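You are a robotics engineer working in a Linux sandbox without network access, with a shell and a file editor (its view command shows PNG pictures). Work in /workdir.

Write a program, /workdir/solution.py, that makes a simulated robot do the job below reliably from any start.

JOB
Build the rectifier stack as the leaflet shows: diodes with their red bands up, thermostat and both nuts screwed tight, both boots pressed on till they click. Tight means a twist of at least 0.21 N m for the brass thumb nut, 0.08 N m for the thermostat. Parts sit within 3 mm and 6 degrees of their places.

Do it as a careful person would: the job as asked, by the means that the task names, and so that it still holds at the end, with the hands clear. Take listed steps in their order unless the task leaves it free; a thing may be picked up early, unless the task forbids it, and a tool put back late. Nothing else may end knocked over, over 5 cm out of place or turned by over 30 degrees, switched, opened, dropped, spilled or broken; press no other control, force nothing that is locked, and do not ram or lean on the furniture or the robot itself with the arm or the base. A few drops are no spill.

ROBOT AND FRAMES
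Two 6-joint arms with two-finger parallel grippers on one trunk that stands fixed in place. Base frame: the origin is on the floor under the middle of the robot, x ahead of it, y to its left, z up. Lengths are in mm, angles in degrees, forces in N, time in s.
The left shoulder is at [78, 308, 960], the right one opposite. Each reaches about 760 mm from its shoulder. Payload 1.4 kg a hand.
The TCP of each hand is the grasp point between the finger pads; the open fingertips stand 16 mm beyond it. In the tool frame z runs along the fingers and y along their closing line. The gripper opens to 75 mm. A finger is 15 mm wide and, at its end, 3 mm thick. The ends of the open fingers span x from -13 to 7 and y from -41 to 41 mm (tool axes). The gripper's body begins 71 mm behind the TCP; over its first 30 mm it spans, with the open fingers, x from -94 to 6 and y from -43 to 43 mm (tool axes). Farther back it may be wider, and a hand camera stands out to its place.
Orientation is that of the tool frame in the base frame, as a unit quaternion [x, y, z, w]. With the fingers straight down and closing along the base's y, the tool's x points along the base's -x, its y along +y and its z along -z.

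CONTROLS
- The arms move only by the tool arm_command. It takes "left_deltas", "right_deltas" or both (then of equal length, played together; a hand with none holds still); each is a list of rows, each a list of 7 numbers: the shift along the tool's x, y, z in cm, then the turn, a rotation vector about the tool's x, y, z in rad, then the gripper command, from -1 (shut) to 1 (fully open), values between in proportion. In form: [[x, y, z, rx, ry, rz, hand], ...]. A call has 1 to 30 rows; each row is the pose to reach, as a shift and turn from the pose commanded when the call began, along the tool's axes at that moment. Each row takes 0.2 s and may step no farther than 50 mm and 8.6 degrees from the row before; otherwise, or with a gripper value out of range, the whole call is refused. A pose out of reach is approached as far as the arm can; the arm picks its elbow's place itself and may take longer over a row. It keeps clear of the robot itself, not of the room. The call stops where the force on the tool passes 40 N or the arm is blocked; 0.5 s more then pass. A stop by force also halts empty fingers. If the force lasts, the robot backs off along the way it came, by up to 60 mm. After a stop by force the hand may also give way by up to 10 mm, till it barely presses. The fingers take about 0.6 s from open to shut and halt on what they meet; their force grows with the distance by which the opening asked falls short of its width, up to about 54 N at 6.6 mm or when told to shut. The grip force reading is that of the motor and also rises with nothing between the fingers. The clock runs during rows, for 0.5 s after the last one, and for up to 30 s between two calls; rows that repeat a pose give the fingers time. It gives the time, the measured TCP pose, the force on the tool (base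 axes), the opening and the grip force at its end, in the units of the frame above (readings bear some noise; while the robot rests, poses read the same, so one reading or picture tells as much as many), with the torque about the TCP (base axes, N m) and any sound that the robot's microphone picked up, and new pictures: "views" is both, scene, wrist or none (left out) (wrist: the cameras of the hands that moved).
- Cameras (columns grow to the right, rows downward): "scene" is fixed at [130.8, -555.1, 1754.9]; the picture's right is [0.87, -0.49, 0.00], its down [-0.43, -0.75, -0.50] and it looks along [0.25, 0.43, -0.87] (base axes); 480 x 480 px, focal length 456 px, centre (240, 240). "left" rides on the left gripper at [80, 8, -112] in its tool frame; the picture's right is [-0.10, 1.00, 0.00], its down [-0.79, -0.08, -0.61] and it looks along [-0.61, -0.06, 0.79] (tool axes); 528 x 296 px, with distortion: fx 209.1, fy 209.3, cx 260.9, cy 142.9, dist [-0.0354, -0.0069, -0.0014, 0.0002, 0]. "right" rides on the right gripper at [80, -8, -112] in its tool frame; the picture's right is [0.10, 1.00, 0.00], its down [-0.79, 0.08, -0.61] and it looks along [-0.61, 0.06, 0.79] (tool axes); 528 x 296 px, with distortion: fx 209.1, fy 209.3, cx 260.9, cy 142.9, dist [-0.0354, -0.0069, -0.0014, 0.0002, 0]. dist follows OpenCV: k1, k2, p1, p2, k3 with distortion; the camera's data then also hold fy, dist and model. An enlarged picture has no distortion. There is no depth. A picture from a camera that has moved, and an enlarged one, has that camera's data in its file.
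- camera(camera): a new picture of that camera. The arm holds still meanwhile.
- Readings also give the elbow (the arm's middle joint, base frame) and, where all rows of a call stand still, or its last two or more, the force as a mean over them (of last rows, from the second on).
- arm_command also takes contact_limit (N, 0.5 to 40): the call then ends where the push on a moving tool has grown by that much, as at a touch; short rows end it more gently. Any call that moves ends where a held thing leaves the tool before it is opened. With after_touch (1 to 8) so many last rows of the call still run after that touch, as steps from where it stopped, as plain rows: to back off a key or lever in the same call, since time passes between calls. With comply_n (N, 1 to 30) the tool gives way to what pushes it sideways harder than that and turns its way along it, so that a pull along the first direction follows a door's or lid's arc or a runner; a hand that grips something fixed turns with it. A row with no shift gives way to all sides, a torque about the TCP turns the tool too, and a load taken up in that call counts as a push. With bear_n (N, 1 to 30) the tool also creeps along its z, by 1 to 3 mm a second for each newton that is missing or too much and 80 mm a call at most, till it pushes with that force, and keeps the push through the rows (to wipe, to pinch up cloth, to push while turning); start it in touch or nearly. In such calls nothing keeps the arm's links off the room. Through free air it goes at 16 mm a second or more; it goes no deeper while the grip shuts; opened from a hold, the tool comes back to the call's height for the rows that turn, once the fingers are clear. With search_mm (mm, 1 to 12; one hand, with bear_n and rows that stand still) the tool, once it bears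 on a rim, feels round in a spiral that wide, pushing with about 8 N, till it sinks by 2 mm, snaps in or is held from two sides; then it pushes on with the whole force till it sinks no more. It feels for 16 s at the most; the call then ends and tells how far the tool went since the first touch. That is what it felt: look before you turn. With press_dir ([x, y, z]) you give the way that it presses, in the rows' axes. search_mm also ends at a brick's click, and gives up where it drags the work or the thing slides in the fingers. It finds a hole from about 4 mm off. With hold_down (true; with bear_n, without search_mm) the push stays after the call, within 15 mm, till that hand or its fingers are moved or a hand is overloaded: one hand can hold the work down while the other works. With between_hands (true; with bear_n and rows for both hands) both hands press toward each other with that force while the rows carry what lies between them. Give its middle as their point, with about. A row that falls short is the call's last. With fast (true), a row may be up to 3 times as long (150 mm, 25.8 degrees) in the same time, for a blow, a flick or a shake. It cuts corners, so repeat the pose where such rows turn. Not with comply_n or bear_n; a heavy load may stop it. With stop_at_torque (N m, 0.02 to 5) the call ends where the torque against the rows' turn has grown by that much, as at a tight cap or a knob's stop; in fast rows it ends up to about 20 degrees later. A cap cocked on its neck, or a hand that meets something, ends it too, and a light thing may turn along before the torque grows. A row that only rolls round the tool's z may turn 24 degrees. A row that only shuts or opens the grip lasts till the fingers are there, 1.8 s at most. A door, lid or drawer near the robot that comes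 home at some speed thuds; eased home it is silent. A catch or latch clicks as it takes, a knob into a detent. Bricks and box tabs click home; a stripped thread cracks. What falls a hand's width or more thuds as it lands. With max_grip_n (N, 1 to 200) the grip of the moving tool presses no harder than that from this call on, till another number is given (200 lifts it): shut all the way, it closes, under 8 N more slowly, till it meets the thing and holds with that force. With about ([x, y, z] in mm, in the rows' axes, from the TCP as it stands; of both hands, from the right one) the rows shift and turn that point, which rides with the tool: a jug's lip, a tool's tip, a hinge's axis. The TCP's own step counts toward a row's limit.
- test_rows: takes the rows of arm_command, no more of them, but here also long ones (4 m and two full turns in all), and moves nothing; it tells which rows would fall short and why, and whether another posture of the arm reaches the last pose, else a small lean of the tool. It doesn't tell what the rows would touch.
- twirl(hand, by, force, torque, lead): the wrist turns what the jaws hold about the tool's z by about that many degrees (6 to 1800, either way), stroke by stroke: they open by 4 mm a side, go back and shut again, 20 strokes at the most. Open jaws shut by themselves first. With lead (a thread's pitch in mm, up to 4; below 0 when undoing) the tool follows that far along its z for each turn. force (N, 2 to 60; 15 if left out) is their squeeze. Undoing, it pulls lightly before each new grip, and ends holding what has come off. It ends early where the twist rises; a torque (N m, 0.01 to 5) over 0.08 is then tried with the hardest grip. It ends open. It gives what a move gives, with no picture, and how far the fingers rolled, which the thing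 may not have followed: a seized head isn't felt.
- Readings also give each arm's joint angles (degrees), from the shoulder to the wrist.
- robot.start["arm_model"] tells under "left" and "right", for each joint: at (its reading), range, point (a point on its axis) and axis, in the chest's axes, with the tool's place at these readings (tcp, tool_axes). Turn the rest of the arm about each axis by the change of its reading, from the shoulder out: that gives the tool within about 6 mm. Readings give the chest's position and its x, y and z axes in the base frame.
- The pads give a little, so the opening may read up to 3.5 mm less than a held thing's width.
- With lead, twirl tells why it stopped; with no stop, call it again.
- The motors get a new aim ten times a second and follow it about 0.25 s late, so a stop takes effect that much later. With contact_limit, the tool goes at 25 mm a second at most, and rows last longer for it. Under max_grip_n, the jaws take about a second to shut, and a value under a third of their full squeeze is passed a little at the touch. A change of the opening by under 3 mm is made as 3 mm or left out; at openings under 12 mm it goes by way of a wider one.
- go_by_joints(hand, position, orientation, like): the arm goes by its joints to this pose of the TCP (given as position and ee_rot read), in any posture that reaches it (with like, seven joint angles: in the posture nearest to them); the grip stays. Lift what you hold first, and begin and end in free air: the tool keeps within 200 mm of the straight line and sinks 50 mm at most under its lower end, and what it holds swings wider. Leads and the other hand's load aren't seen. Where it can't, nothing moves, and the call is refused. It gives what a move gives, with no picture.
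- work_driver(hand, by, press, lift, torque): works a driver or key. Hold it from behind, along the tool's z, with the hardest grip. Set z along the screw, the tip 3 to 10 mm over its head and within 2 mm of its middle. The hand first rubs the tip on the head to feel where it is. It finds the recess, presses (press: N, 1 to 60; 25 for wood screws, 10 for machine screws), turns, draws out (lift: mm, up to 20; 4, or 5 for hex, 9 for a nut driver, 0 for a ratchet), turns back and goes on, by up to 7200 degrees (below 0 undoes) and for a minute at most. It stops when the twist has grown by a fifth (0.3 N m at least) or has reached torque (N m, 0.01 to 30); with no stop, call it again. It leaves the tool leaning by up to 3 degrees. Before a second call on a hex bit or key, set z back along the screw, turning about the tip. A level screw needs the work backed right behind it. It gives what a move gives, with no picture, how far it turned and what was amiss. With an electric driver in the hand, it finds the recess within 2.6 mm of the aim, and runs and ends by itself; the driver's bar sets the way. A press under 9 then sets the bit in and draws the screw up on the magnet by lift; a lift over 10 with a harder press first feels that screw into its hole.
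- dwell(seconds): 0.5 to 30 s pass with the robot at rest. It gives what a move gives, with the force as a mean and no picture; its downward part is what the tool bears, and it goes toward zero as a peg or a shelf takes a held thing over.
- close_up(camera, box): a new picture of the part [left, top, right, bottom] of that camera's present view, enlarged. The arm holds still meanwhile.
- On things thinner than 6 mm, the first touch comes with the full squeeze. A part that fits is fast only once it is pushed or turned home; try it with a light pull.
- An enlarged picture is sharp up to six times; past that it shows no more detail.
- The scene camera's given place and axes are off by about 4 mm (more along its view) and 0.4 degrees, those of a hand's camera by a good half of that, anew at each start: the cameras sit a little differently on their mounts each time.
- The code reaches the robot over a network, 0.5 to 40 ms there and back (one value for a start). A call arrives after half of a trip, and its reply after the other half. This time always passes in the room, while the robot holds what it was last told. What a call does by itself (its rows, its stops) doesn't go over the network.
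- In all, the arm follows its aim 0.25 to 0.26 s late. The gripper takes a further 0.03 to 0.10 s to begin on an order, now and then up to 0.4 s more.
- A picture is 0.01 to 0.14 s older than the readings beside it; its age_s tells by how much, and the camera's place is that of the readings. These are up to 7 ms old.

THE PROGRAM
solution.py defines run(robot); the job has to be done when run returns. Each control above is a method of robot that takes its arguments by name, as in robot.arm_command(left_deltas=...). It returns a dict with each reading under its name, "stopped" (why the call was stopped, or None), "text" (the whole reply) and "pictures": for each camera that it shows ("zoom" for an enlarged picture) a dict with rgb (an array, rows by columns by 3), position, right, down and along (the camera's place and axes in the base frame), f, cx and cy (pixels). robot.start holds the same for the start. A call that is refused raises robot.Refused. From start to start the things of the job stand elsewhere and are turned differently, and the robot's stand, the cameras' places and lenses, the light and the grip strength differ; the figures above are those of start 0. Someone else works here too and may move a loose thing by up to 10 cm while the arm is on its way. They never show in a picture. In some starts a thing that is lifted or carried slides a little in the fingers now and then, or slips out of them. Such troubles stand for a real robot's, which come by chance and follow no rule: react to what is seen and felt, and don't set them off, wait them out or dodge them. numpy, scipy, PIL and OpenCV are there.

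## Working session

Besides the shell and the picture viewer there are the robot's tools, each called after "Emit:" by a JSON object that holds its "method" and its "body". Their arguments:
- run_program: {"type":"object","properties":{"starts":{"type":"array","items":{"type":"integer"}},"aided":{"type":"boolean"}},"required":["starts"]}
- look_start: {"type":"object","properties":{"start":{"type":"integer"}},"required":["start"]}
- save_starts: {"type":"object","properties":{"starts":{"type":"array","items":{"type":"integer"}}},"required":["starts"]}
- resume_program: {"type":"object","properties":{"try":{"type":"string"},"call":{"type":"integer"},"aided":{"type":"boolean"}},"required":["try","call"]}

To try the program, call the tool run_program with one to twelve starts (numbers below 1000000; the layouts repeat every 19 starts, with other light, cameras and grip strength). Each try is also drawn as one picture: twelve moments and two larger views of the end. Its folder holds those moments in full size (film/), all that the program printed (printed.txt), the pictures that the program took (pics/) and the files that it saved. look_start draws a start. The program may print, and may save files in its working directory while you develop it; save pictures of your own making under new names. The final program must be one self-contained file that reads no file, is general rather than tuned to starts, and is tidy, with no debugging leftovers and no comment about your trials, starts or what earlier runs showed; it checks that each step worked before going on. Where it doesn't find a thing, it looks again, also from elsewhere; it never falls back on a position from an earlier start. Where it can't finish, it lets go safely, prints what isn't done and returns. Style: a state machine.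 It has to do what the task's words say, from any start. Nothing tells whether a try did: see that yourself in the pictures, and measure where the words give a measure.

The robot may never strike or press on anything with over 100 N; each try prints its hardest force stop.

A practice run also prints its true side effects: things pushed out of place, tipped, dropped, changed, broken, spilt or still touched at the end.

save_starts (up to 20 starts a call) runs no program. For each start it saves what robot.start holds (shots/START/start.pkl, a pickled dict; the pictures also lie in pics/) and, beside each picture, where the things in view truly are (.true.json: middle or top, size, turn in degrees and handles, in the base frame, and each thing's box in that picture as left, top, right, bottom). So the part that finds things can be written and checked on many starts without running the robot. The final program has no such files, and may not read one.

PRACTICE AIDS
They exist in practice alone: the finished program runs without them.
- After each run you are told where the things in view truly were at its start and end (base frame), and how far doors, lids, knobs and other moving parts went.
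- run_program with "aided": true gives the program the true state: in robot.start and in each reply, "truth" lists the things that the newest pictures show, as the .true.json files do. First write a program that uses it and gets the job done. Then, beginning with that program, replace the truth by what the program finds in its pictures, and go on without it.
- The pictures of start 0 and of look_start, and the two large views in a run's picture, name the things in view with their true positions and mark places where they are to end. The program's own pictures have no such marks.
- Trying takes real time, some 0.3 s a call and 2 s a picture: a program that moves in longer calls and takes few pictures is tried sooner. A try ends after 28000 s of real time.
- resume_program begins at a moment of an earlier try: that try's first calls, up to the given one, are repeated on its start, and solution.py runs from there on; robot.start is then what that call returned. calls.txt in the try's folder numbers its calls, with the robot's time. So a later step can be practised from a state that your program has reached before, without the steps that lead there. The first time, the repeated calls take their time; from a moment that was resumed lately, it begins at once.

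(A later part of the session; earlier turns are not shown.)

```bash
cd /workdir/dev; wc -l *.py; ./sum.sh '036*' | cut -c1-220 | head -80
```

```text
   167 arm.py
   207 arm_overhead.py
    35 c1.py
    37 c2.py
    14 c3.py
    36 c4.py
    27 calviews.py
    30 data.py
    45 dimfit.py
    18 dv.py
    12 e1.py
    32 e2.py
    23 e3.py
    35 e4.py
    42 e5.py
    16 e6.py
     9 ed.py
    13 exp.py
    45 exp_lib.py
    22 fake.py
   309 find.py
   343 fit.py
   208 hand.py
   763 job.py
   613 job_v1.py
   712 job_v2.py
   141 kin.py
    19 kin0.py
   123 kin_old.py
     7 lg.py
    11 logp.py
    18 m1.py
    11 mkscene.py
    14 mkstate.py
    25 off.py
   154 parts.py
    12 parts0.py
   563 plan.py
    10 q.py
    14 rl.py
    13 sheet.py
    16 t1.py
    38 t2.py
     5 t3.py
     6 t4.py
    36 t5.py
    25 t6.py
     9 t_base.py
    20 t_body.py
    14 t_body2.py
    14 t_body3.py
    68 t_dims.py
    19 t_find.py
    37 t_fric.py
    22 t_fuse.py
    19 t_hand.py
    16 t_kin.py
    17 t_lag.py
    22 t_lay.py
    13 t_m2.py
    13 t_map.py
    36 t_plan.py
   106 trace.py
    16 x1.py
    16 x10.py
    19 x11.py
    28 x12.py
    22 x2.py
    14 x3.py
    19 x4.py
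    15 x5.py
    49 x6.py
    42 x7.py
    24 x8.py
    17 x9.py
   113 xlib.py
  5913 total
== 036_start102
  188 thermostat: 95rel 110rel 124TOW taps3
   lower bar: 234rel !the pose is out of reach 274RECOV !the lower bar is caught 290RECOV !the lower bar is caught 305RECOV !the lower bar is caught 331RECOV !the lower bar is caught 363RECOV !the lower bar is caught 389
  END 478 cpu 158.3
== 036_start103
  190 thermostat: 95rel 110rel 124TOW taps4
  309 locator: 267rel
  424 upper heat sink: 385rel
  444 collar: taps2
  468 collar: taps3
  491 washer: taps3
   washer: 498GRASx 505GRASx 507SEARC 518GRASx !a part slipped out of the fingers 523RECOV 526SEARC 531SURVE 574SURVE 618SURVE 665SEARC !no grasp was found for the washer
  END 673 cpu 173.0
== 036_start96
  173 thermostat: 96SURVE 96TOW 107rel
  296 locator: 256SEARC
  313 diode: CHECK0.59 0.26 [-0.38 1.5 -2.7] -2.7 0.43
  425 upper heat sink: 383rel
  444 collar: taps2
  466 collar: taps2
  486 washer: taps2
   washer: !a part slipped out of the fingers 492RECOV 495SEARC !a part slipped out of the fingers 506RECOV 509SEARC 521GRASx 523SEARC 535GRASx 542GRASx 549GRASx 556GRASx 563GRASx 566SEARC 571SURVE 614SURVE 658SURVE !no 
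  END 706 cpu 168.6
== 036_start98
  193 thermostat: 96SURVE 96rel 111rel 127TOW
  414 lower bar: !the lower bar is caught 261RECOV !the lower heat sink is not where it was 267RECOV !the lower heat sink is not where it was 272RECOV !the lower bar did not come up 286RECOV 288SEARC 295SEARC !the lower 
  636 locator: 414rel 419INSPx 419dra 424GRASx 424dra 437rel 439SEARC 444SURVE MISSING [collar] 487rel !the locator is caught 520RECOV !the locator is caught 535RECOV !the locator is caught 547RECOV !the locator is caugh
  778 upper heat sink: 719dra 734rel
  797 collar: taps2
   collar: 797SURVE MISSING [collar] 840SURVE MISSING [collar] 884SURVE MISSING [collar] !no collar was found
  END 932 cpu 281.9
```

```bash
cd /workdir/dev; cat job.py
```

```text
# --------------------------------------------------------- the state machine

MATES = {DIODE: LOCATOR, BLUE_BOOT: LOWER_BAR, RED_BOOT: UPPER_BAR}
SLEEVE_TOP = PLATE_Z + 36
BASE_CORNERS = np.r_[grid((-120, 120), (-70, 70), 0), grid((-120, 120), (-70, 70), PLATE_Z), grid((-STUD_X, STUD_X), (0,), STUD_TOP)]
STUD_GRIP = round_grip(4, (PLATE_Z + 27, 8))
LOOSE_RISE = {THERMOSTAT: 3, NUT: 9, BLUE_BOOT: 4, RED_BOOT: 4}
SCREW_GRIP_N = {THERMOSTAT: 40, NUT: 200}
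TIGHT_NM = {THERMOSTAT: 0.15, NUT: 0.29}
NUT_PITCH = 1.25


class State(Enum):
    FIND_BASE = auto()
    CALIBRATE = auto()
    SURVEY = auto()
    SITE_BASE = auto()
    TOW = auto()
    CHOOSE_PART = auto()
    PLAN = auto()
    INSPECT = auto()
    SEARCH = auto()
    RAKE = auto()
    GRASP = auto()
    DRAG = auto()
    CARRY = auto()
    SET_DOWN = auto()
    ALIGN = auto()
    INSERT = auto()
    LOWER = auto()
    VERIFY = auto()
    SCREW = auto()
    PRESS = auto()
    RECOVER = auto()
    FINISH = auto()
    DONE = auto()


def turned(T, centre, degrees):
    return twist(T, np.r_[0, 0, 0, 0, 0, np.radians(degrees)], centre)


def ledges(kind, place):
    """The heights above its place at which a part can be caught on its way down."""
    return [entry_rise(kind, place)] + ([SLEEVE_TOP - place[2, 3]] if kind.radius is None else [])


def rise_of(kind, T, goal):
    """How far above its goal a part is: a long one at its higher end."""
    return apply(inv(goal) @ T, grid((0,) if kind.radius else (-STUD_X, STUD_X), (0,), 0))[:, 2].max()


class Job:
    """The state machine: each state is the method of its name, which gives the next state."""

    def __init__(self, robot):
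        self.robot = robot
        self.arms = [Arm(robot, hand) for hand in SIDE]
        self.scene = Scene()
        self.rng = np.random.default_rng(1)
        self.steps = list(STEPS)
        self.tries = Counter()
        self.views, self.sweeps = [], 0
        self.sited, self.pull, self.tow_way = False, None, []
        self.part = self.move = self.seated = self.trouble = None
        self.banned, self.ledges = [], []
        self.just_seen = self.fastened = False
        self.rise = 0.0

    def run(self, state=State.FIND_BASE):
        while state is not State.DONE:
            state = self.step(state)

    def step(self, state):
        try:
            return getattr(self, state.name.lower())()
        except (Trouble, self.robot.Refused) as trouble:
            self.trouble = str(trouble)
            return State.DONE if state is State.FINISH else State.RECOVER

    def again(self, what, limit):
        """Count a try at something within the step at hand; False once there have been too many."""
        self.tries[what] += 1
        return self.tries[what] <= limit

    @property
    def arm(self):
        return self.move.arm

    @property
    def place(self):
        return self.steps[0][1]

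    @property
    def goal(self):
        return self.scene.base.T @ self.place

    # ---- moving

    def travel(self, arm, tool):
        for other in self.arms:
            if other is not arm and apart(other.aim, polar_pose(other.hand, 72, 260, 1000))[0] > 30:
                self.park(other)
        self.follow_route(arm, tool)

    def follow_route(self, arm, tool):
        arm.anchor()
        stopped = arm.run(self.scene.route(arm, tool, None if arm.hold is None else self.part))
        if stopped:
            raise Trouble(stopped)
        arm.anchor()

    def park(self, arm):
        tool = polar_pose(arm.hand, 72, 260, 1000)
        if arm.tool[2, 3] < 930 and self.scene.things:
            self.follow_route(arm, tool)
        else:
            arm.swing(tool)
        arm.adrift = True

    def let_go(self, arm, opening, height=HOVER):
        arm.grip(opening)
        arm.hold = None
        arm.rise(height)
        arm.anchor()

    # ---- looking

    def sweep(self):
        """Views of the whole table, each time from somewhat other places."""
        views, by = [], (0, 11, -7)[self.sweeps % 3]
        self.sweeps += 1
        for arm in self.arms:
            self.park(arm)
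        for arm in self.arms:
            arm.opening = 0
            for tool in ([polar_pose(arm.hand, a + by, 250, 1000) for a in (50, 20, -10, -40)]
                         + [polar_pose(arm.hand, a + by, 425, 960, 7) for a in (-44, -22, 0, 22, 44)]):
                arm.swing(tool)
                views.append(arm.picture(grow=4))
            self.park(arm)
        return views

    def look_at(self, arm, part):
        """Fit a part near where it is taken to lie; True if it shows there."""
        view, others = arm.picture(part.corners, margin=16), self.scene.others(part)
        sigma = (3, 3, 2, 2, 2, 2) if part.kind.radius is None else (3, 3, 1.5, 1 + 4 * part.lying, 1 + 4 * part.lying, 10)
        turns = (0, 30, -30, 180) if part.lying else (0,)
        fit = max((locate_part([view], part.kind, turned(part.T, part.middle, a), sigma, part.middle, others, 30, bred=2)
                   for a in turns), key=lambda f: f.merit)
        T = rested(part.kind, fit.T, view.eye)
        if max(fit.merit, 0) * colour_score([view], part.look, T, others) < 0.42 ** 2:
            return False
        part.T = T
        return True

    def find(self, views, kinds, low, high):
        """Add to the scene the missing parts of these kinds that show between two corners, on the table or on the stack."""
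        scene = self.scene
        corners = scene.base.corners[:, :2]
        areas = [(low, high, TABLE_Z)]
        if self.sited and (low < corners.max(0)).all() and (corners.min(0) < high).all():
            areas += [(corners.min(0), corners.max(0), floor) for floor in scene.floors()]
        for area in areas:
            scene.things += find_things(views, {kind: kind.count - len(scene.of(kind)) for kind in kinds}, list(scene.things), *area)

    def look_in_hand(self, view):
        """Fit the held part in the tool's frame; True if it shows between the fingers."""
        arm, kind = self.arm, self.part.kind
        seen = copy.copy(view)
        seen.T = inv(arm.model.fingers)
        fit = Fit(arm.hold)
        for sigma, enough in (((1.5, 1, 1.5, 2, 3, 2), 0.78), ((4, 1.5, 4, 3, 8, 2), 0.55), ((7, 2, 7, 10, 16, 3), 0)):
            wider = locate_part([seen], kind, arm.hold, sigma, np.array([0, 0, 10.0]), reach=14, tries=2, bred=3)
            fit = wider if wider.merit > fit.merit + 0.06 else fit
            if fit.merit > enough:
                break
        if fit.merit > 0.3:
            arm.hold = fit.T
        self.part.T = view.T @ arm.model.fingers @ arm.hold
        return fit.merit > 0.3

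    def look_at_base(self, views, focus):
        """The base's pose as these views show it, most exact at a point of it. The scene's base follows."""
        scene, base, shape = self.scene, self.scene.base, Shape().add(BASE.shape)
        hiding = any(arm.hold is not None for arm in self.arms) and self.part.kind.radius is None
        bars = [thing for thing in scene.of(LOWER_BAR) + scene.of(UPPER_BAR) if thing.built and hiding]
        for bar in bars:
            shape.add(bar.kind.shape, *bar.place[:3, 3])
        pivot = apply(base.T, focus)
        fit = locate(views, shape, base.T, (2.5, 2.5, 2, 0.4, 0.4, 0.8), pivot, scene.others(base, *bars), 10)
        if fit.merit < 0.5:
            loose = [(thing.kind.shape, thing.T) for thing in scene.loose]
            wide = locate(views, shape, base.T, (30, 30, 2, 0.4, 0.4, 10), pivot, loose, 90, (0, -4, 4, -9, 9, -15, 15))
            fit = wide if wide.merit > fit.merit and wide.count > 70 else fit
        if fit.merit < 0.3:
            raise Trouble('the lower heat sink is not where it was')
        self.scene.move_base(levelled(fit.T, focus))
        return fit.T

    def look_at_place(self, arm, points):
        """A close view of some points at the place in work, and the pose that this place has in it."""
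        scene, place = self.scene, self.place
        wide, close = arm.picture(), arm.picture(points, margin=8)
        focus = apply(inv(scene.base.T), points.mean(0))
        frame = self.look_at_base([wide, close], focus)
        if self.part.kind in MATES:
            mate = scene.of(MATES[self.part.kind])[0]
            fit = refine([close, wide], mate.kind.shape, frame @ mate.place, (0.8, 0.8, 0.5, 0.3, 0.3, 0.4), apply(frame, focus),
                         scene.others(mate))
            frame = fit.T @ inv(mate.place) if fit.share > 0.4 else frame
        return close, frame @ place

    # ---- states: getting to know the table

    def find_base(self):
        self.views = self.sweep()
        T = find_base(self.views)
        if T is None:
            return State.FIND_BASE if self.again('find base', 2) else self.give_up('the lower heat sink was not found')
        self.scene.things = [Thing(BASE, T)]
        return State.CALIBRATE

    def calibrate(self):
        calibration = Calibration({arm.hand: arm.model for arm in self.arms}, self.scene.base.T)
        for arm in self.arms:
            options, good = base_view_poses(arm, calibration.base, self.rng), 0
            for _ in range(min(len(options), 14)):
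                tool, _ = options.pop(int(np.argmax([calibration.gain(arm.hand, T, noise) for T, noise in options])))
                arm.swing(tool)
                doubt, top = calibration.doubt(arm.hand, arm.read()), calibration.top()
                view = arm.picture(apply(calibration.base, BASE_CORNERS), margin=10 + 2 * doubt[:3].max(), grow=4)
                reach = np.clip(2.5 * min(doubt[:3].max(), 25) * view.f / np.linalg.norm(view.eye - top), 6, 80)
                fit = locate([view], BASE.shape, calibration.base, np.minimum(2 * doubt, np.repeat([40, 8], 3)), top,
                             reach=reach, turns=(0,) if doubt[5] < 1 else (-6, -3, 0, 3, 6))
                self.views.append(view)
                if fit.share > 0.6:
                    calibration.add(arm.hand, view, fit)
                    good += 1
                if good == 9:
                    break
            if good < 4:
                self.park(arm)
                return State.FIND_BASE if self.again('find base', 2) else self.give_up('the cameras could not be calibrated')
            self.measure_fingers(arm)
            self.park(arm)
        self.scene.base.T = calibration.base
        for view in self.views:
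            view.T, view.colours = view.arm.model.camera(view.read), {}
        for arm in self.arms:
            arm.balance = white_balance([view for view in self.views if view.arm is arm], calibration.base)
        return State.SURVEY

    def measure_fingers(self, arm):
        """Where the fingertips are in the camera's frame."""
        arm.swing(polar_pose(arm.hand, 0, 300, 940, -10))
        shapes = {}
        for opening in (70, 20):
            gap = arm.grip(opening)
            view = arm.picture(apply(arm.tool, [(6, -45, 16), (6, 45, 16), (6, 0, -15)]))
            view.T, view.blocked[:] = arm.model.mount, False
            shapes[view] = finger_shape(gap)
        fit = locate(list(shapes), shapes, np.eye(4), (3, 3, 3, 0.2, 0.2, 0.2), np.array([6, 0, 10.0]), reach=24)
        if fit.share > 0.35:
            arm.model.fingers = inv(arm.model.mount) @ fit.T @ pose(None, (-0.9, 0, 2.3))

    def survey(self):
        scene = self.scene
        views, self.views = self.views or self.sweep(), []
        scene.things = [thing for thing in scene.things if thing not in scene.loose]
        if self.sweeps > 1:
            try:
                self.look_at_base(best_views(views, apply(scene.base.T, BASE_CORNERS), (), 3), (0, 0, PLATE_Z))
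            except Trouble:
                T = find_base(views)
                if T is None:
                    raise
                scene.move_base(T)
        self.find(views, LOOSE_KINDS, MAP_LOW, MAP_HIGH)
        scene.add_washer_rest()
        scene.map_mat(views)
        self.part = None
        return State.SITE_BASE

    # ---- states: bringing the base within easy reach

    def site_base(self):
        if not self.sited and self.again('site', 12):
            self.pull, self.tow_way, in_the_way = plan_tow(self.scene, self.arms)
            if in_the_way:
                self.part, self.banned = in_the_way[0], []
                return State.PLAN
            if self.pull:
                return State.TOW
        if not self.sited:
            self.sited, self.tow_way = True, []
            self.tries.clear()
        return State.CHOOSE_PART

    def tow(self):
        scene, (side, shift), self.part = self.scene, self.pull, None
        stud = np.array([side * STUD_X, 0, 0])
        tools = shifted((spins(NUT)[:, None] @ STUD_GRIP.poses).reshape(-1, 4, 4), apply(scene.base.T, stud))
        after = copy.copy(scene)
        after.things = [thing for thing in scene.things if thing.kind is not BASE] + [Thing(BASE, towed(scene.base.T, side, shift)[-1])]
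        costs = [scene.hand_cost(arm, tools, STUD_GRIP.opening, [], 50) + after.hand_cost(arm, shifted(tools, shift), STUD_GRIP.opening, [], 50)
                 for arm in self.arms]
        k, g = np.unravel_index(np.argmin(costs), np.shape(costs))
        if not np.isfinite(costs[k][g]):
            self.tries['site'] = 99
            return State.SITE_BASE
        arm, tool = self.arms[k], tools[g]
        arm.opening = STUD_GRIP.opening
        self.travel(arm, shifted(tool, 50 * UP))
        before = apply(scene.base.T, stud)
        error = apply(self.look_at_base([arm.picture()], stud + STUD_TOP * UP), stud) - before
        if np.linalg.norm(error) > 15:
            return State.SURVEY
        tool = shifted(tool, error)
        if arm.line(tool, 10):
            raise Trouble('the hand met something on its way to a stud')
        if abs(arm.grip(0, max_grip_n=30) - STUD_GRIP.width) < 3:
            arm.line(shifted(tool, shift + 6 * unit(shift)), 8)
            arm.line(shifted(arm.aim, -4 * unit(shift)), 4)
            scene.move_base(towed(scene.base.T, side, (arm.tool[:3, 3] - tool[:3, 3]) * (1, 1, 0))[-1])
        self.let_go(arm, STUD_GRIP.opening, 50)
        self.travel(arm, self.overview(arm, apply(scene.base.T, [0, 0, 0])))
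        self.look_at_base([arm.picture()], stud + PLATE_Z * UP)
        return State.SITE_BASE

    def overview(self, arm, point):
        """A high tool pose from which the camera sees the table round a point."""
        away = (point - arm_base(arm.hand))[:2]
        azimuth = np.degrees(np.arctan2(away[1], away[0])) * arm.side
        return polar_pose(arm.hand, np.clip(azimuth, -55, 70), np.clip(np.linalg.norm(away) - 20, 240, 450), 930, 0)

    # ---- states: fetching a part

    def choose_part(self):
        if not self.steps:
            return State.FINISH
        kind = self.steps[0][0]
        for thing in self.scene.of(kind):
            if thing.built and thing.place is self.place:
                self.part, self.fastened = thing, False
                return State.SCREW
< truncated lines 348-462 >
...]) * (1, 1, 0)
        start = arm.tool
        arm.line(shifted(arm.aim, shift + UP), 6)
        part.T = shifted(part.T, (arm.tool[:3, 3] - start[:3, 3]) * (1, 1, 0))
        self.let_go(arm, move.grip.opening)
        self.banned = []
        return State.SEARCH

    def carry(self):
        arm, move, part = self.arm, self.move, self.part
        self.look_in_hand(arm.picture(Thing(part.kind, arm.tool @ arm.hold).corners, margin=10))
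        if move.purpose != 'build':
            return State.SET_DOWN
        self.ledges, self.fastened = ledges(part.kind, self.place), False
        tool, cost = self.best_spin(self.goal, self.ledges[0] + 14)
        if np.isinf(cost):
            move.target = None
            return State.SET_DOWN
        self.travel(arm, shifted(tool, (self.ledges[0] + 14) * UP))
        arm.lags = []
        arm.note_lag()
        self.tries['tap'] = 0
        return State.ALIGN

    def best_spin(self, target, lift, near=None):
        """Of the tool poses that have the held part at a target, the best or the nearest to another, and its cost."""
        arm, part = self.arm, self.part
        turns = pose(rot(np.radians(np.arange(360))[:, None] * UP)) if near is not None and part.kind.radius else spins(part.kind)
        tools = target @ turns @ inv(arm.hold)
        if near is not None:
            tools = min(tools, key=lambda T: apart(T, near)[1])[None]
        costs = self.scene.hand_cost(arm, shifted(tools, (self.move.grip.sink + 1.5) * UP), self.move.grip.opening, [part], lift, 20)
        return tools[costs.argmin()], costs.min()

    def release_height(self, tool):
        """How far above a tool pose the fingers keep off what is below them."""
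        balls = hand_balls(self.arm.hand, self.move.grip.width + 4)
        heights = np.arange(0, 12, 0.5)
        pts = apply(tool, balls[:, :3]) + heights[:, None, None] * UP
        return heights[np.argmax(self.scene.clearance(pts, balls[:, 3], [self.part]).min(1) > -0.3)]

    def set_down(self):
        """Put the held part on the table: where the move has it go, else at any free place."""
        arm, move, part = self.arm, self.move, self.part
        tool, cost = (None, np.inf) if move.target is None else self.best_spin(move.target, 30)
        if np.isinf(cost):
            poses, prices = relay_poses(self.scene, part, [Thing(BASE, T) for T in self.tow_way])
            options = [(*self.best_spin(T, 30), price + np.linalg.norm(T[:2, 3] - (400, arm.tool[1, 3])) / 100)
                       for T, price in zip(poses, prices)]
            tool, cost, _ = min(options, key=lambda option: option[1] + option[2], default=(None, np.inf, 0))
        if np.isinf(cost):
            raise Trouble('there is no room to put down the %s' % part.kind.name)
        target = tool @ arm.hold
        self.travel(arm, shifted(tool, 30 * UP))
        self.look_in_hand(arm.picture(Thing(part.kind, arm.tool @ arm.hold).corners, margin=10))
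        tool = self.best_spin(target, 30, tool)[0]
        tool = shifted(tool, self.release_height(tool) * UP)
        arm.lags = []
        for height, step in ((5, 10), (-0.7, 2.5)):
            arm.note_lag()
            if arm.line(arm.toward(shifted(tool, height * UP)), step):
                break
        part.T = settled(part.kind, target)
        self.let_go(arm, move.grip.opening)
        self.banned = []
        if not self.look_at(arm, part):
            return State.SEARCH
        return State.PLAN if self.sited else State.SITE_BASE

    # ---- states: building it in

    def align(self):
        """Look at the held part and at what it goes on, and work out where the hand has it in its place."""
        arm, part, ledge = self.arm, self.part, self.ledges[0]
        if not self.fits_grip(arm.gap):
            raise Trouble('the %s slipped out' % part.kind.name)
        part.T = arm.tool @ arm.hold
        entry = self.goal[:3, 3] + np.outer((ledge, max(ledge - 25, 0)), UP)
        view, goal = self.look_at_place(arm, np.r_[part.corners, entry])
        self.look_in_hand(view)
        self.seated = self.best_spin(goal, ledge, arm.tool)[0]
        distance, angle = apart(arm.tool, shifted(self.seated, self.height() * UP))
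        if (distance > 6 or angle > 4) and self.again('align', 8):
            self.hover(ledge + 9)
            return State.ALIGN
        return State.INSERT

    def height(self):
        """How far the hand is above where it has the part in its place."""
        return self.arm.tool[2, 3] - self.seated[2, 3]

    def posed(self, height, aside=(0, 0), roll=0.0, yaw=0.0):
        """The tool pose with the held part at a height above its place: beside it, rolled about its length, turned."""
        hold = self.arm.hold
        return self.seated @ hold @ pose(rot_z(np.radians(yaw)) @ rot_x(-np.radians(roll)), (*aside, height)) @ inv(hold)

    def sink(self, tool, step):
        stopped = self.arm.line(self.arm.toward(tool), step)
        if stopped:
            raise Trouble(stopped)

    def hover(self, *place):
        """Take the held part to a pose in free air."""
        tool = self.posed(*place)
        self.sink(tool, 6)
        distance, angle = apart(self.arm.tool, tool)
        if distance > 9 or angle > 4:
            raise Trouble('the %s is caught' % self.part.kind.name)
        self.arm.note_lag()

    def wiggle(self, ledge):
        """Work a long part over the sleeves: rolled, so that they meet the low sides of its holes first."""
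        arm, k = self.arm, np.arange(60)
        self.hover(ledge + 4, (0, 2.5), 11)
        sway = ramp(k, 59, 50)[:, None] * np.c_[3.5 * np.sin(0.487 * k), 5 * np.cos(0.785 * k) - 2, np.sin(0.338 * k)]
        heights, rolls = ledge + np.interp(k, (0, 44, 59), (1.8, -2.6, -7)), 11 * ramp(k, 56, 40)
        stopped = arm.run([arm.model.command(arm.toward(self.posed(height, (x, y), roll, yaw)))
                           for height, roll, (x, y, yaw) in zip(heights, rolls, sway)])
        if stopped:
            raise Trouble(stopped)

    def insert(self):
        """Try the part on the next ledge, each time a little elsewhere, till it goes past."""
        arm, part, ledge = self.arm, self.part, self.ledges[0]
        depths = (5, 9) if part.kind in (COLLAR, WASHER) else (5,)
        for _ in range(3 if part.kind.radius else 1):
            if not self.again('tap', 24 if part.kind.radius else 8):
                raise Trouble('the %s does not go on' % part.kind.name)
            count = max(self.tries['tap'] - 2, 0) * bool(part.kind.radius)
            aside = 0.45 * np.sqrt(count) * np.array([np.cos(2.4 * count), np.sin(2.4 * count)])
            if part.kind.radius is None and len(self.ledges) == 1:
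                self.wiggle(ledge)
            else:
                self.hover(ledge + 3, aside)
                for depth in depths:
                    self.sink(self.posed(ledge - depth, aside), 2)
                    if self.height() > ledge - depth + 2.5:
                        break
            height = self.height()
            if part.kind.radius is None and height < ledge - 2:
                goal = self.seated @ arm.hold
                self.look_in_hand(arm.picture(Thing(part.kind, arm.tool @ arm.hold).corners, margin=8))
                height = rise_of(part.kind, part.T, goal)
            if height < ledge - depths[-1] + 2.5:
                self.ledges.pop(0)
                self.seated, self.tries['tap'] = self.posed(0, aside), 0
                if not self.ledges:
                    return State.LOWER
                break
        self.hover(self.ledges[0] + 7)
        return State.ALIGN

    def lower(self):
        """Take the part down till it rests or is held up, and let go of it."""
        arm, part = self.arm, self.part
        end = max(self.release_height(self.seated), LOOSE_RISE.get(part.kind, 0) - 0.5)
        start = self.height()
        for height in np.linspace(start, end, int(max(start - end, 0) / 9) + 2)[1:] if start > end else ():
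            self.sink(self.posed(height), 4)
            if self.height() > height + 3:
                break
        part.T, self.rise = self.goal, LOOSE_RISE.get(part.kind, 0)
        self.let_go(arm, self.move.grip.width + 9, max(entry_rise(part.kind, self.place) - self.height(), 30))
        return State.VERIFY

    def verify(self):
        """See how the part sits at its place, and choose what it still needs."""
        arm, part, scene = self.arm, self.part, self.scene
        if not self.again('verify', 12):
            return self.give_up('the %s does not sit right' % part.kind.name)
        part.T, part.place, part.built = self.goal, self.place, False
        view, goal = self.look_at_place(arm, np.r_[part.corners, part.corners + 10 * UP])
        others, loose = scene.others(part), self.rise
        fit = locate([view], part.kind.shape, shifted(goal, loose * UP), (0.6, 0.6, 2, 1, 1, 0.4), None, others, 10, bred=2)
        if fit.merit < 0.6:
            rises = (0, 6) + tuple(ledges(part.kind, self.place))
            wide = max((locate([view], part.kind.shape, shifted(goal, rise * UP), (1.5, 1.5, 5, 5, 5, 1), None, others, 30, bred=2)
                        for rise in rises), key=lambda f: f.merit)
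            fit = wide if wide.merit > fit.merit + 0.1 else fit
        self.check = (fit.merit, colour_score([view], part.look, fit.T, others), (inv(goal) @ fit.T)[:3, 3], rise_of(part.kind, fit.T, goal) - loose,
                      np.degrees(np.arccos(min(goal[:3, 2] @ fit.T[:3, 2], 1))))
        if fit.merit < 0.3:
            return State.SEARCH
        if rise_of(part.kind, fit.T, goal) > loose + 3:
            part.T, self.banned = settled(part.kind, fit.T), []
            return State.PLAN
        part.built, self.rise = True, rise_of(part.kind, fit.T, goal)
        if part.kind in LOOSE_RISE and not self.fastened:
            return State.SCREW if part.kind in TIGHT_NM else State.PRESS
        self.steps.pop(0)
        self.tries.clear()
        self.part = None
        return State.CHOOSE_PART

    def approach(self, arm, tool, grip):
        """Bring an empty hand over a pose at the part in its place; gives that pose as a fresh look has it."""
        if arm is None:
            raise Trouble('no hand gets at the %s' % self.part.kind.name)
        self.move, arm.opening = Move(arm, grip, tool, None, 'fasten', 0), grip.opening
        before = self.goal
        self.travel(arm, shifted(tool, HOVER * UP))
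        return shifted(tool, self.look_at_place(arm, self.part.corners)[1][:3, 3] - before[:3, 3])

    def screw(self):
        """Turn the part stroke by stroke till it holds the twist asked for.

        The first nut is only run down at first: tightened alone, it would tilt the stack.
        """
        kind, grip, tight = self.part.kind, GRIPS[self.part.kind][0], TIGHT_NM[self.part.kind]
        arm, planned, half = plan_strokes(self.scene, self.arms, self.part, self.goal, grip.opening)
        centre = self.goal[:3, 3]
        tool = self.approach(arm, planned, grip)
        centre = centre + tool[:3, 3] - planned[:3, 3]

        def turn(first, last, step):
            angles = np.linspace(first, last, int(abs(last - first) / step) + 2)
            return [arm.model.command(shifted(turned(tool, centre, a), (1 + a / half / 2) * UP)) for a in angles]

        def angle():
            return np.degrees(rotvec(arm.aim[:3, :3] @ tool[:3, :3].T)[2])

        if arm.line(shifted(tool, UP), 8):
            raise Trouble('the hand met something on its way to the %s' % kind.name)
        for_now, firm = any(place is self.place for _, place in self.steps[1:]), 0
        for _ in range(int(180 * (self.rise - 1.2) / NUT_PITCH / half) if for_now else 2500 // half):
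            back = [arm.commanded] + turn(angle(), half, 20)
            arm.play(back + back[-1:] * 4, [grip.width + 9] * (len(back) + 2) + [0, 0], fast=True, max_grip_n=SCREW_GRIP_N[kind])
            if not self.fits_grip(arm.gap):
                raise Trouble('the fingers missed the %s' % kind.name)
            if arm.run(turn(half, -half, 8)[1:], stop_at_torque=0.7 * tight):
                if for_now:
                    break
                arm.run(turn(angle(), angle() - 14, 4)[1:])
            firm = firm + 1 if abs(arm.torque[2]) > 0.65 * tight else 0
            if abs(arm.torque[2]) > tight and firm > 1 or firm > 3:
                break
        else:
            if not for_now:
                raise Trouble('the %s does not get tight' % kind.name)
        self.fastened, self.rise = True, 2.0 * for_now
        self.let_go(arm, grip.width + 9, 30)
        return State.VERIFY

    def press(self):
        """Push the part down with the shut fingertips till it clicks."""
        arm, tool = plan_press(self.scene, self.arms, self.part)
        tool = self.approach(arm, tool, FINGERTIP)
        for height in np.arange(3, -14, -2.5):
            stopped = arm.line(shifted(tool, height * UP), 8 if height == 3 else 2.5)
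            self.fastened |= arm.heard('snap')
            if stopped or self.fastened or arm.tool[2, 3] - arm.aim[2, 3] > 9:
                break
        self.rise *= not self.fastened
        self.let_go(arm, 0, 45)
        return State.VERIFY

    # ---- states: trouble, and the end

    def give_up(self, reason):
        self.trouble = reason
        return State.FINISH

    def recover(self):
        """Get the hands free and clear, then find out where the part in work is."""
        if not self.again('recover', 8):
            return State.FINISH
        part = self.part
        for arm in self.arms:
            if arm.hold is not None:
                part.T = arm.tool @ arm.hold
                if self.fits_grip(arm.gap):
                    arm.line(shifted(arm.tool, 30 * UP), 6)
                    if self.move.purpose == 'build' and self.again('anew', 2):
                        return State.CARRY
                    self.move.target, self.move.purpose = None, 'relay'
                    return State.SET_DOWN
                arm.hold = None
            if arm.tool[2, 3] < 900:
                self.let_go(arm, self.move.grip.opening if part and self.move else arm.gap + 10, 45)
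        if part is None or self.move is None:
            return State.SURVEY
        at_place = part.kind is self.steps[0][0] and np.linalg.norm(part.T[:2, 3] - self.goal[:2, 3]) < 12
        return State.VERIFY if at_place else State.SEARCH

    def finish(self):
        if self.steps:
            print('Stopped: %s.' % self.trouble)
            print('Not done: ' + ', '.join(kind.name for kind, _ in self.steps))
        else:
            print('The rectifier stack is built.')
        if self.move and self.arm.hold is not None:
            self.move.target = None
            self.step(State.SET_DOWN)
        for arm in self.arms:
            if arm.hold is not None:
                self.let_go(arm, FULL_GAP)
            self.park(arm)
        return State.DONE


def run(robot):
    Job(robot).run()
```

```bash
cd /workdir/dev; sed -n 345,465p job.py
```

```text
            if thing.built and thing.place is self.place:
                self.part, self.fastened = thing, False
                return State.SCREW
        options = sorted((thing for thing in self.scene.of(kind) if not thing.built), key=lambda thing: apart(thing.T, self.goal)[0])
        if not options:
            return State.SURVEY if self.again('survey', 3) else self.give_up('no %s was found' % kind.name)
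        self.part, self.banned = options[self.tries['no way'] % len(options)], []
        return State.PLAN

    def plan(self):
        scene, part = self.scene, self.part
        if not self.again('plan', 24 if self.sited else 40):
            return self.give_up('the %s could not be brought to its place' % part.kind.name)
        if self.sited:
            move = plan_move(scene, self.arms, part, self.goal, entry_rise(part.kind, self.place) + 14, banned=self.banned)
        else:
            move = plan_move(scene, self.arms, part, None, keep_clear=[Thing(BASE, T) for T in self.tow_way], banned=self.banned)
        if move is None or len(self.banned) > 1 and min(reaches(part.middle)) > 600:
            move = plan_rake(scene, self.arms, part) or move
        if move:
            self.move = move
            return State.INSPECT
        if not self.sited:
            self.tries['site'] = 99
            return State.SITE_BASE
        if not self.again('no way', 3):
            return self.give_up('no grasp was found for the %s' % part.kind.name)
        others = [thing for thing in scene.of(part.kind) if not thing.built]
        return State.CHOOSE_PART if self.tries['no way'] % len(others) else State.SURVEY

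    def inspect(self):
        """Go over the part, and set the grasp by a close look."""
        arm, move, part = self.arm, self.move, self.part
        hover, then = shifted(move.tool, HOVER * UP), State.RAKE if move.purpose == 'rake' else State.GRASP
        seen, self.just_seen = self.just_seen and max(np.divide(apart(arm.tool, hover), (40, 20))) < 1, False
        arm.opening = move.grip.opening
        self.travel(arm, hover)
        if seen:
            return then
        before = Thing(part.kind, part.T)
        if not self.look_at(arm, part):
            self.banned.append(move.tool)
            return State.SEARCH
        if part.kind.radius and (then is State.RAKE or not part.lying):
            tool = shifted(move.tool, part.middle - before.middle)
        else:
            tool = part.T @ inv(before.T) @ move.tool
        distance, angle = apart(tool, move.tool)
        if distance > 12 or angle > 25 or np.isinf(self.scene.hand_cost(arm, tool[None], move.grip.opening, [part], 25)[0]):
            self.just_seen = True
            return State.PLAN
        move.tool = tool
        return then

    def search(self):
        """Look round the place where the part was last, from three sides."""
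        arm, part, scene = self.arm, self.part, self.scene
        if not self.again('search', 14):
            return self.give_up('the %s could not be made out' % part.kind.name)
        views, middle = [arm.picture()], part.middle
        azimuth = np.degrees(np.arctan2(*(middle - arm_base(arm.hand))[1::-1])) * arm.side
        radius = np.linalg.norm((middle - arm_base(arm.hand))[:2])
        arm.opening = 0
        for by in (-14, 14):
            self.travel(arm, polar_pose(arm.hand, np.clip(azimuth + by, -55, 70), np.clip(radius - 110, 240, 450), 930, 7))
            views.append(arm.picture(grow=4))
        scene.things.remove(part)
        known = list(scene.things)
        self.find(views, [part.kind], middle[:2] - 170, middle[:2] + 170)
        found = [thing for thing in scene.things if thing not in known]
        if not found:
            self.part = None
            return State.SURVEY
        self.part = min(found, key=lambda thing: np.linalg.norm(thing.middle - middle))
        if np.linalg.norm(self.part.middle - middle) > 10:
            self.banned = []
        return State.PLAN if self.sited else State.SITE_BASE

    def rake(self):
        """Draw the part nearer under a fingertip, which the wrist bears down."""
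        arm, move, part = self.arm, self.move, self.part
        shift = (move.target[:3, 3] - part.T[:3, 3]) * (1, 1, 0)
        pressing = [arm.model.nodded(shifted(move.tool, share * shift), 6) for share in np.linspace(0, 1, 5)]
        if not arm.line(move.tool, 8) and not arm.line(pressing[0], 4):
            arm.run(arm.rows(pressing, 4))
            arm.line(shifted(move.tool, shift), 4)
            part.T = shifted(part.T, shift)
        self.let_go(arm, 0)
        self.banned = []
        return State.SEARCH

    def grasp(self):
        arm, move, part = self.arm, self.move, self.part
        arm.lags, tips = [], apply(move.tool, PAD_END)[:, 2].min() - TABLE_Z
        for height, step in ((5, 10), (-tips - 1 if tips < 2 else 0, 4)):
            arm.note_lag()
            tool = shifted(move.tool, height * UP)
            missed = arm.line(arm.toward(tool), step) or apart(arm.tool, tool)[0] > 3.5 + abs(height) / 2
            if missed:
                break
        error = apply(inv(move.tool), arm.tool[:3, 3])
        if missed or not self.fits_grip(arm.grip(0, max_grip_n=30 if part.kind.radius else 200)):
            self.banned.append(move.tool)
            self.let_go(arm, move.grip.opening)
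            return State.PLAN
        arm.hold = shifted(inv(move.tool) @ part.T, -error * (1, 0, 1))
        if move.purpose == 'drag':
            return State.DRAG
        if arm.rise(30, 8) or not self.fits_grip(arm.gap):
            raise Trouble('the %s did not come up' % part.kind.name)
        return State.CARRY

    def fits_grip(self, gap):
        return -5 < gap - self.move.grip.width < 3.5

    def drag(self):
        arm, move, part = self.arm, self.move, self.part
        shift = (move.target[:3, 3] - part.T[:3, 3]) * (1, 1, 0)
        start = arm.tool
        arm.line(shifted(arm.aim, shift + UP), 6)
        part.T = shifted(part.T, (arm.tool[:3, 3] - start[:3, 3]) * (1, 1, 0))
```

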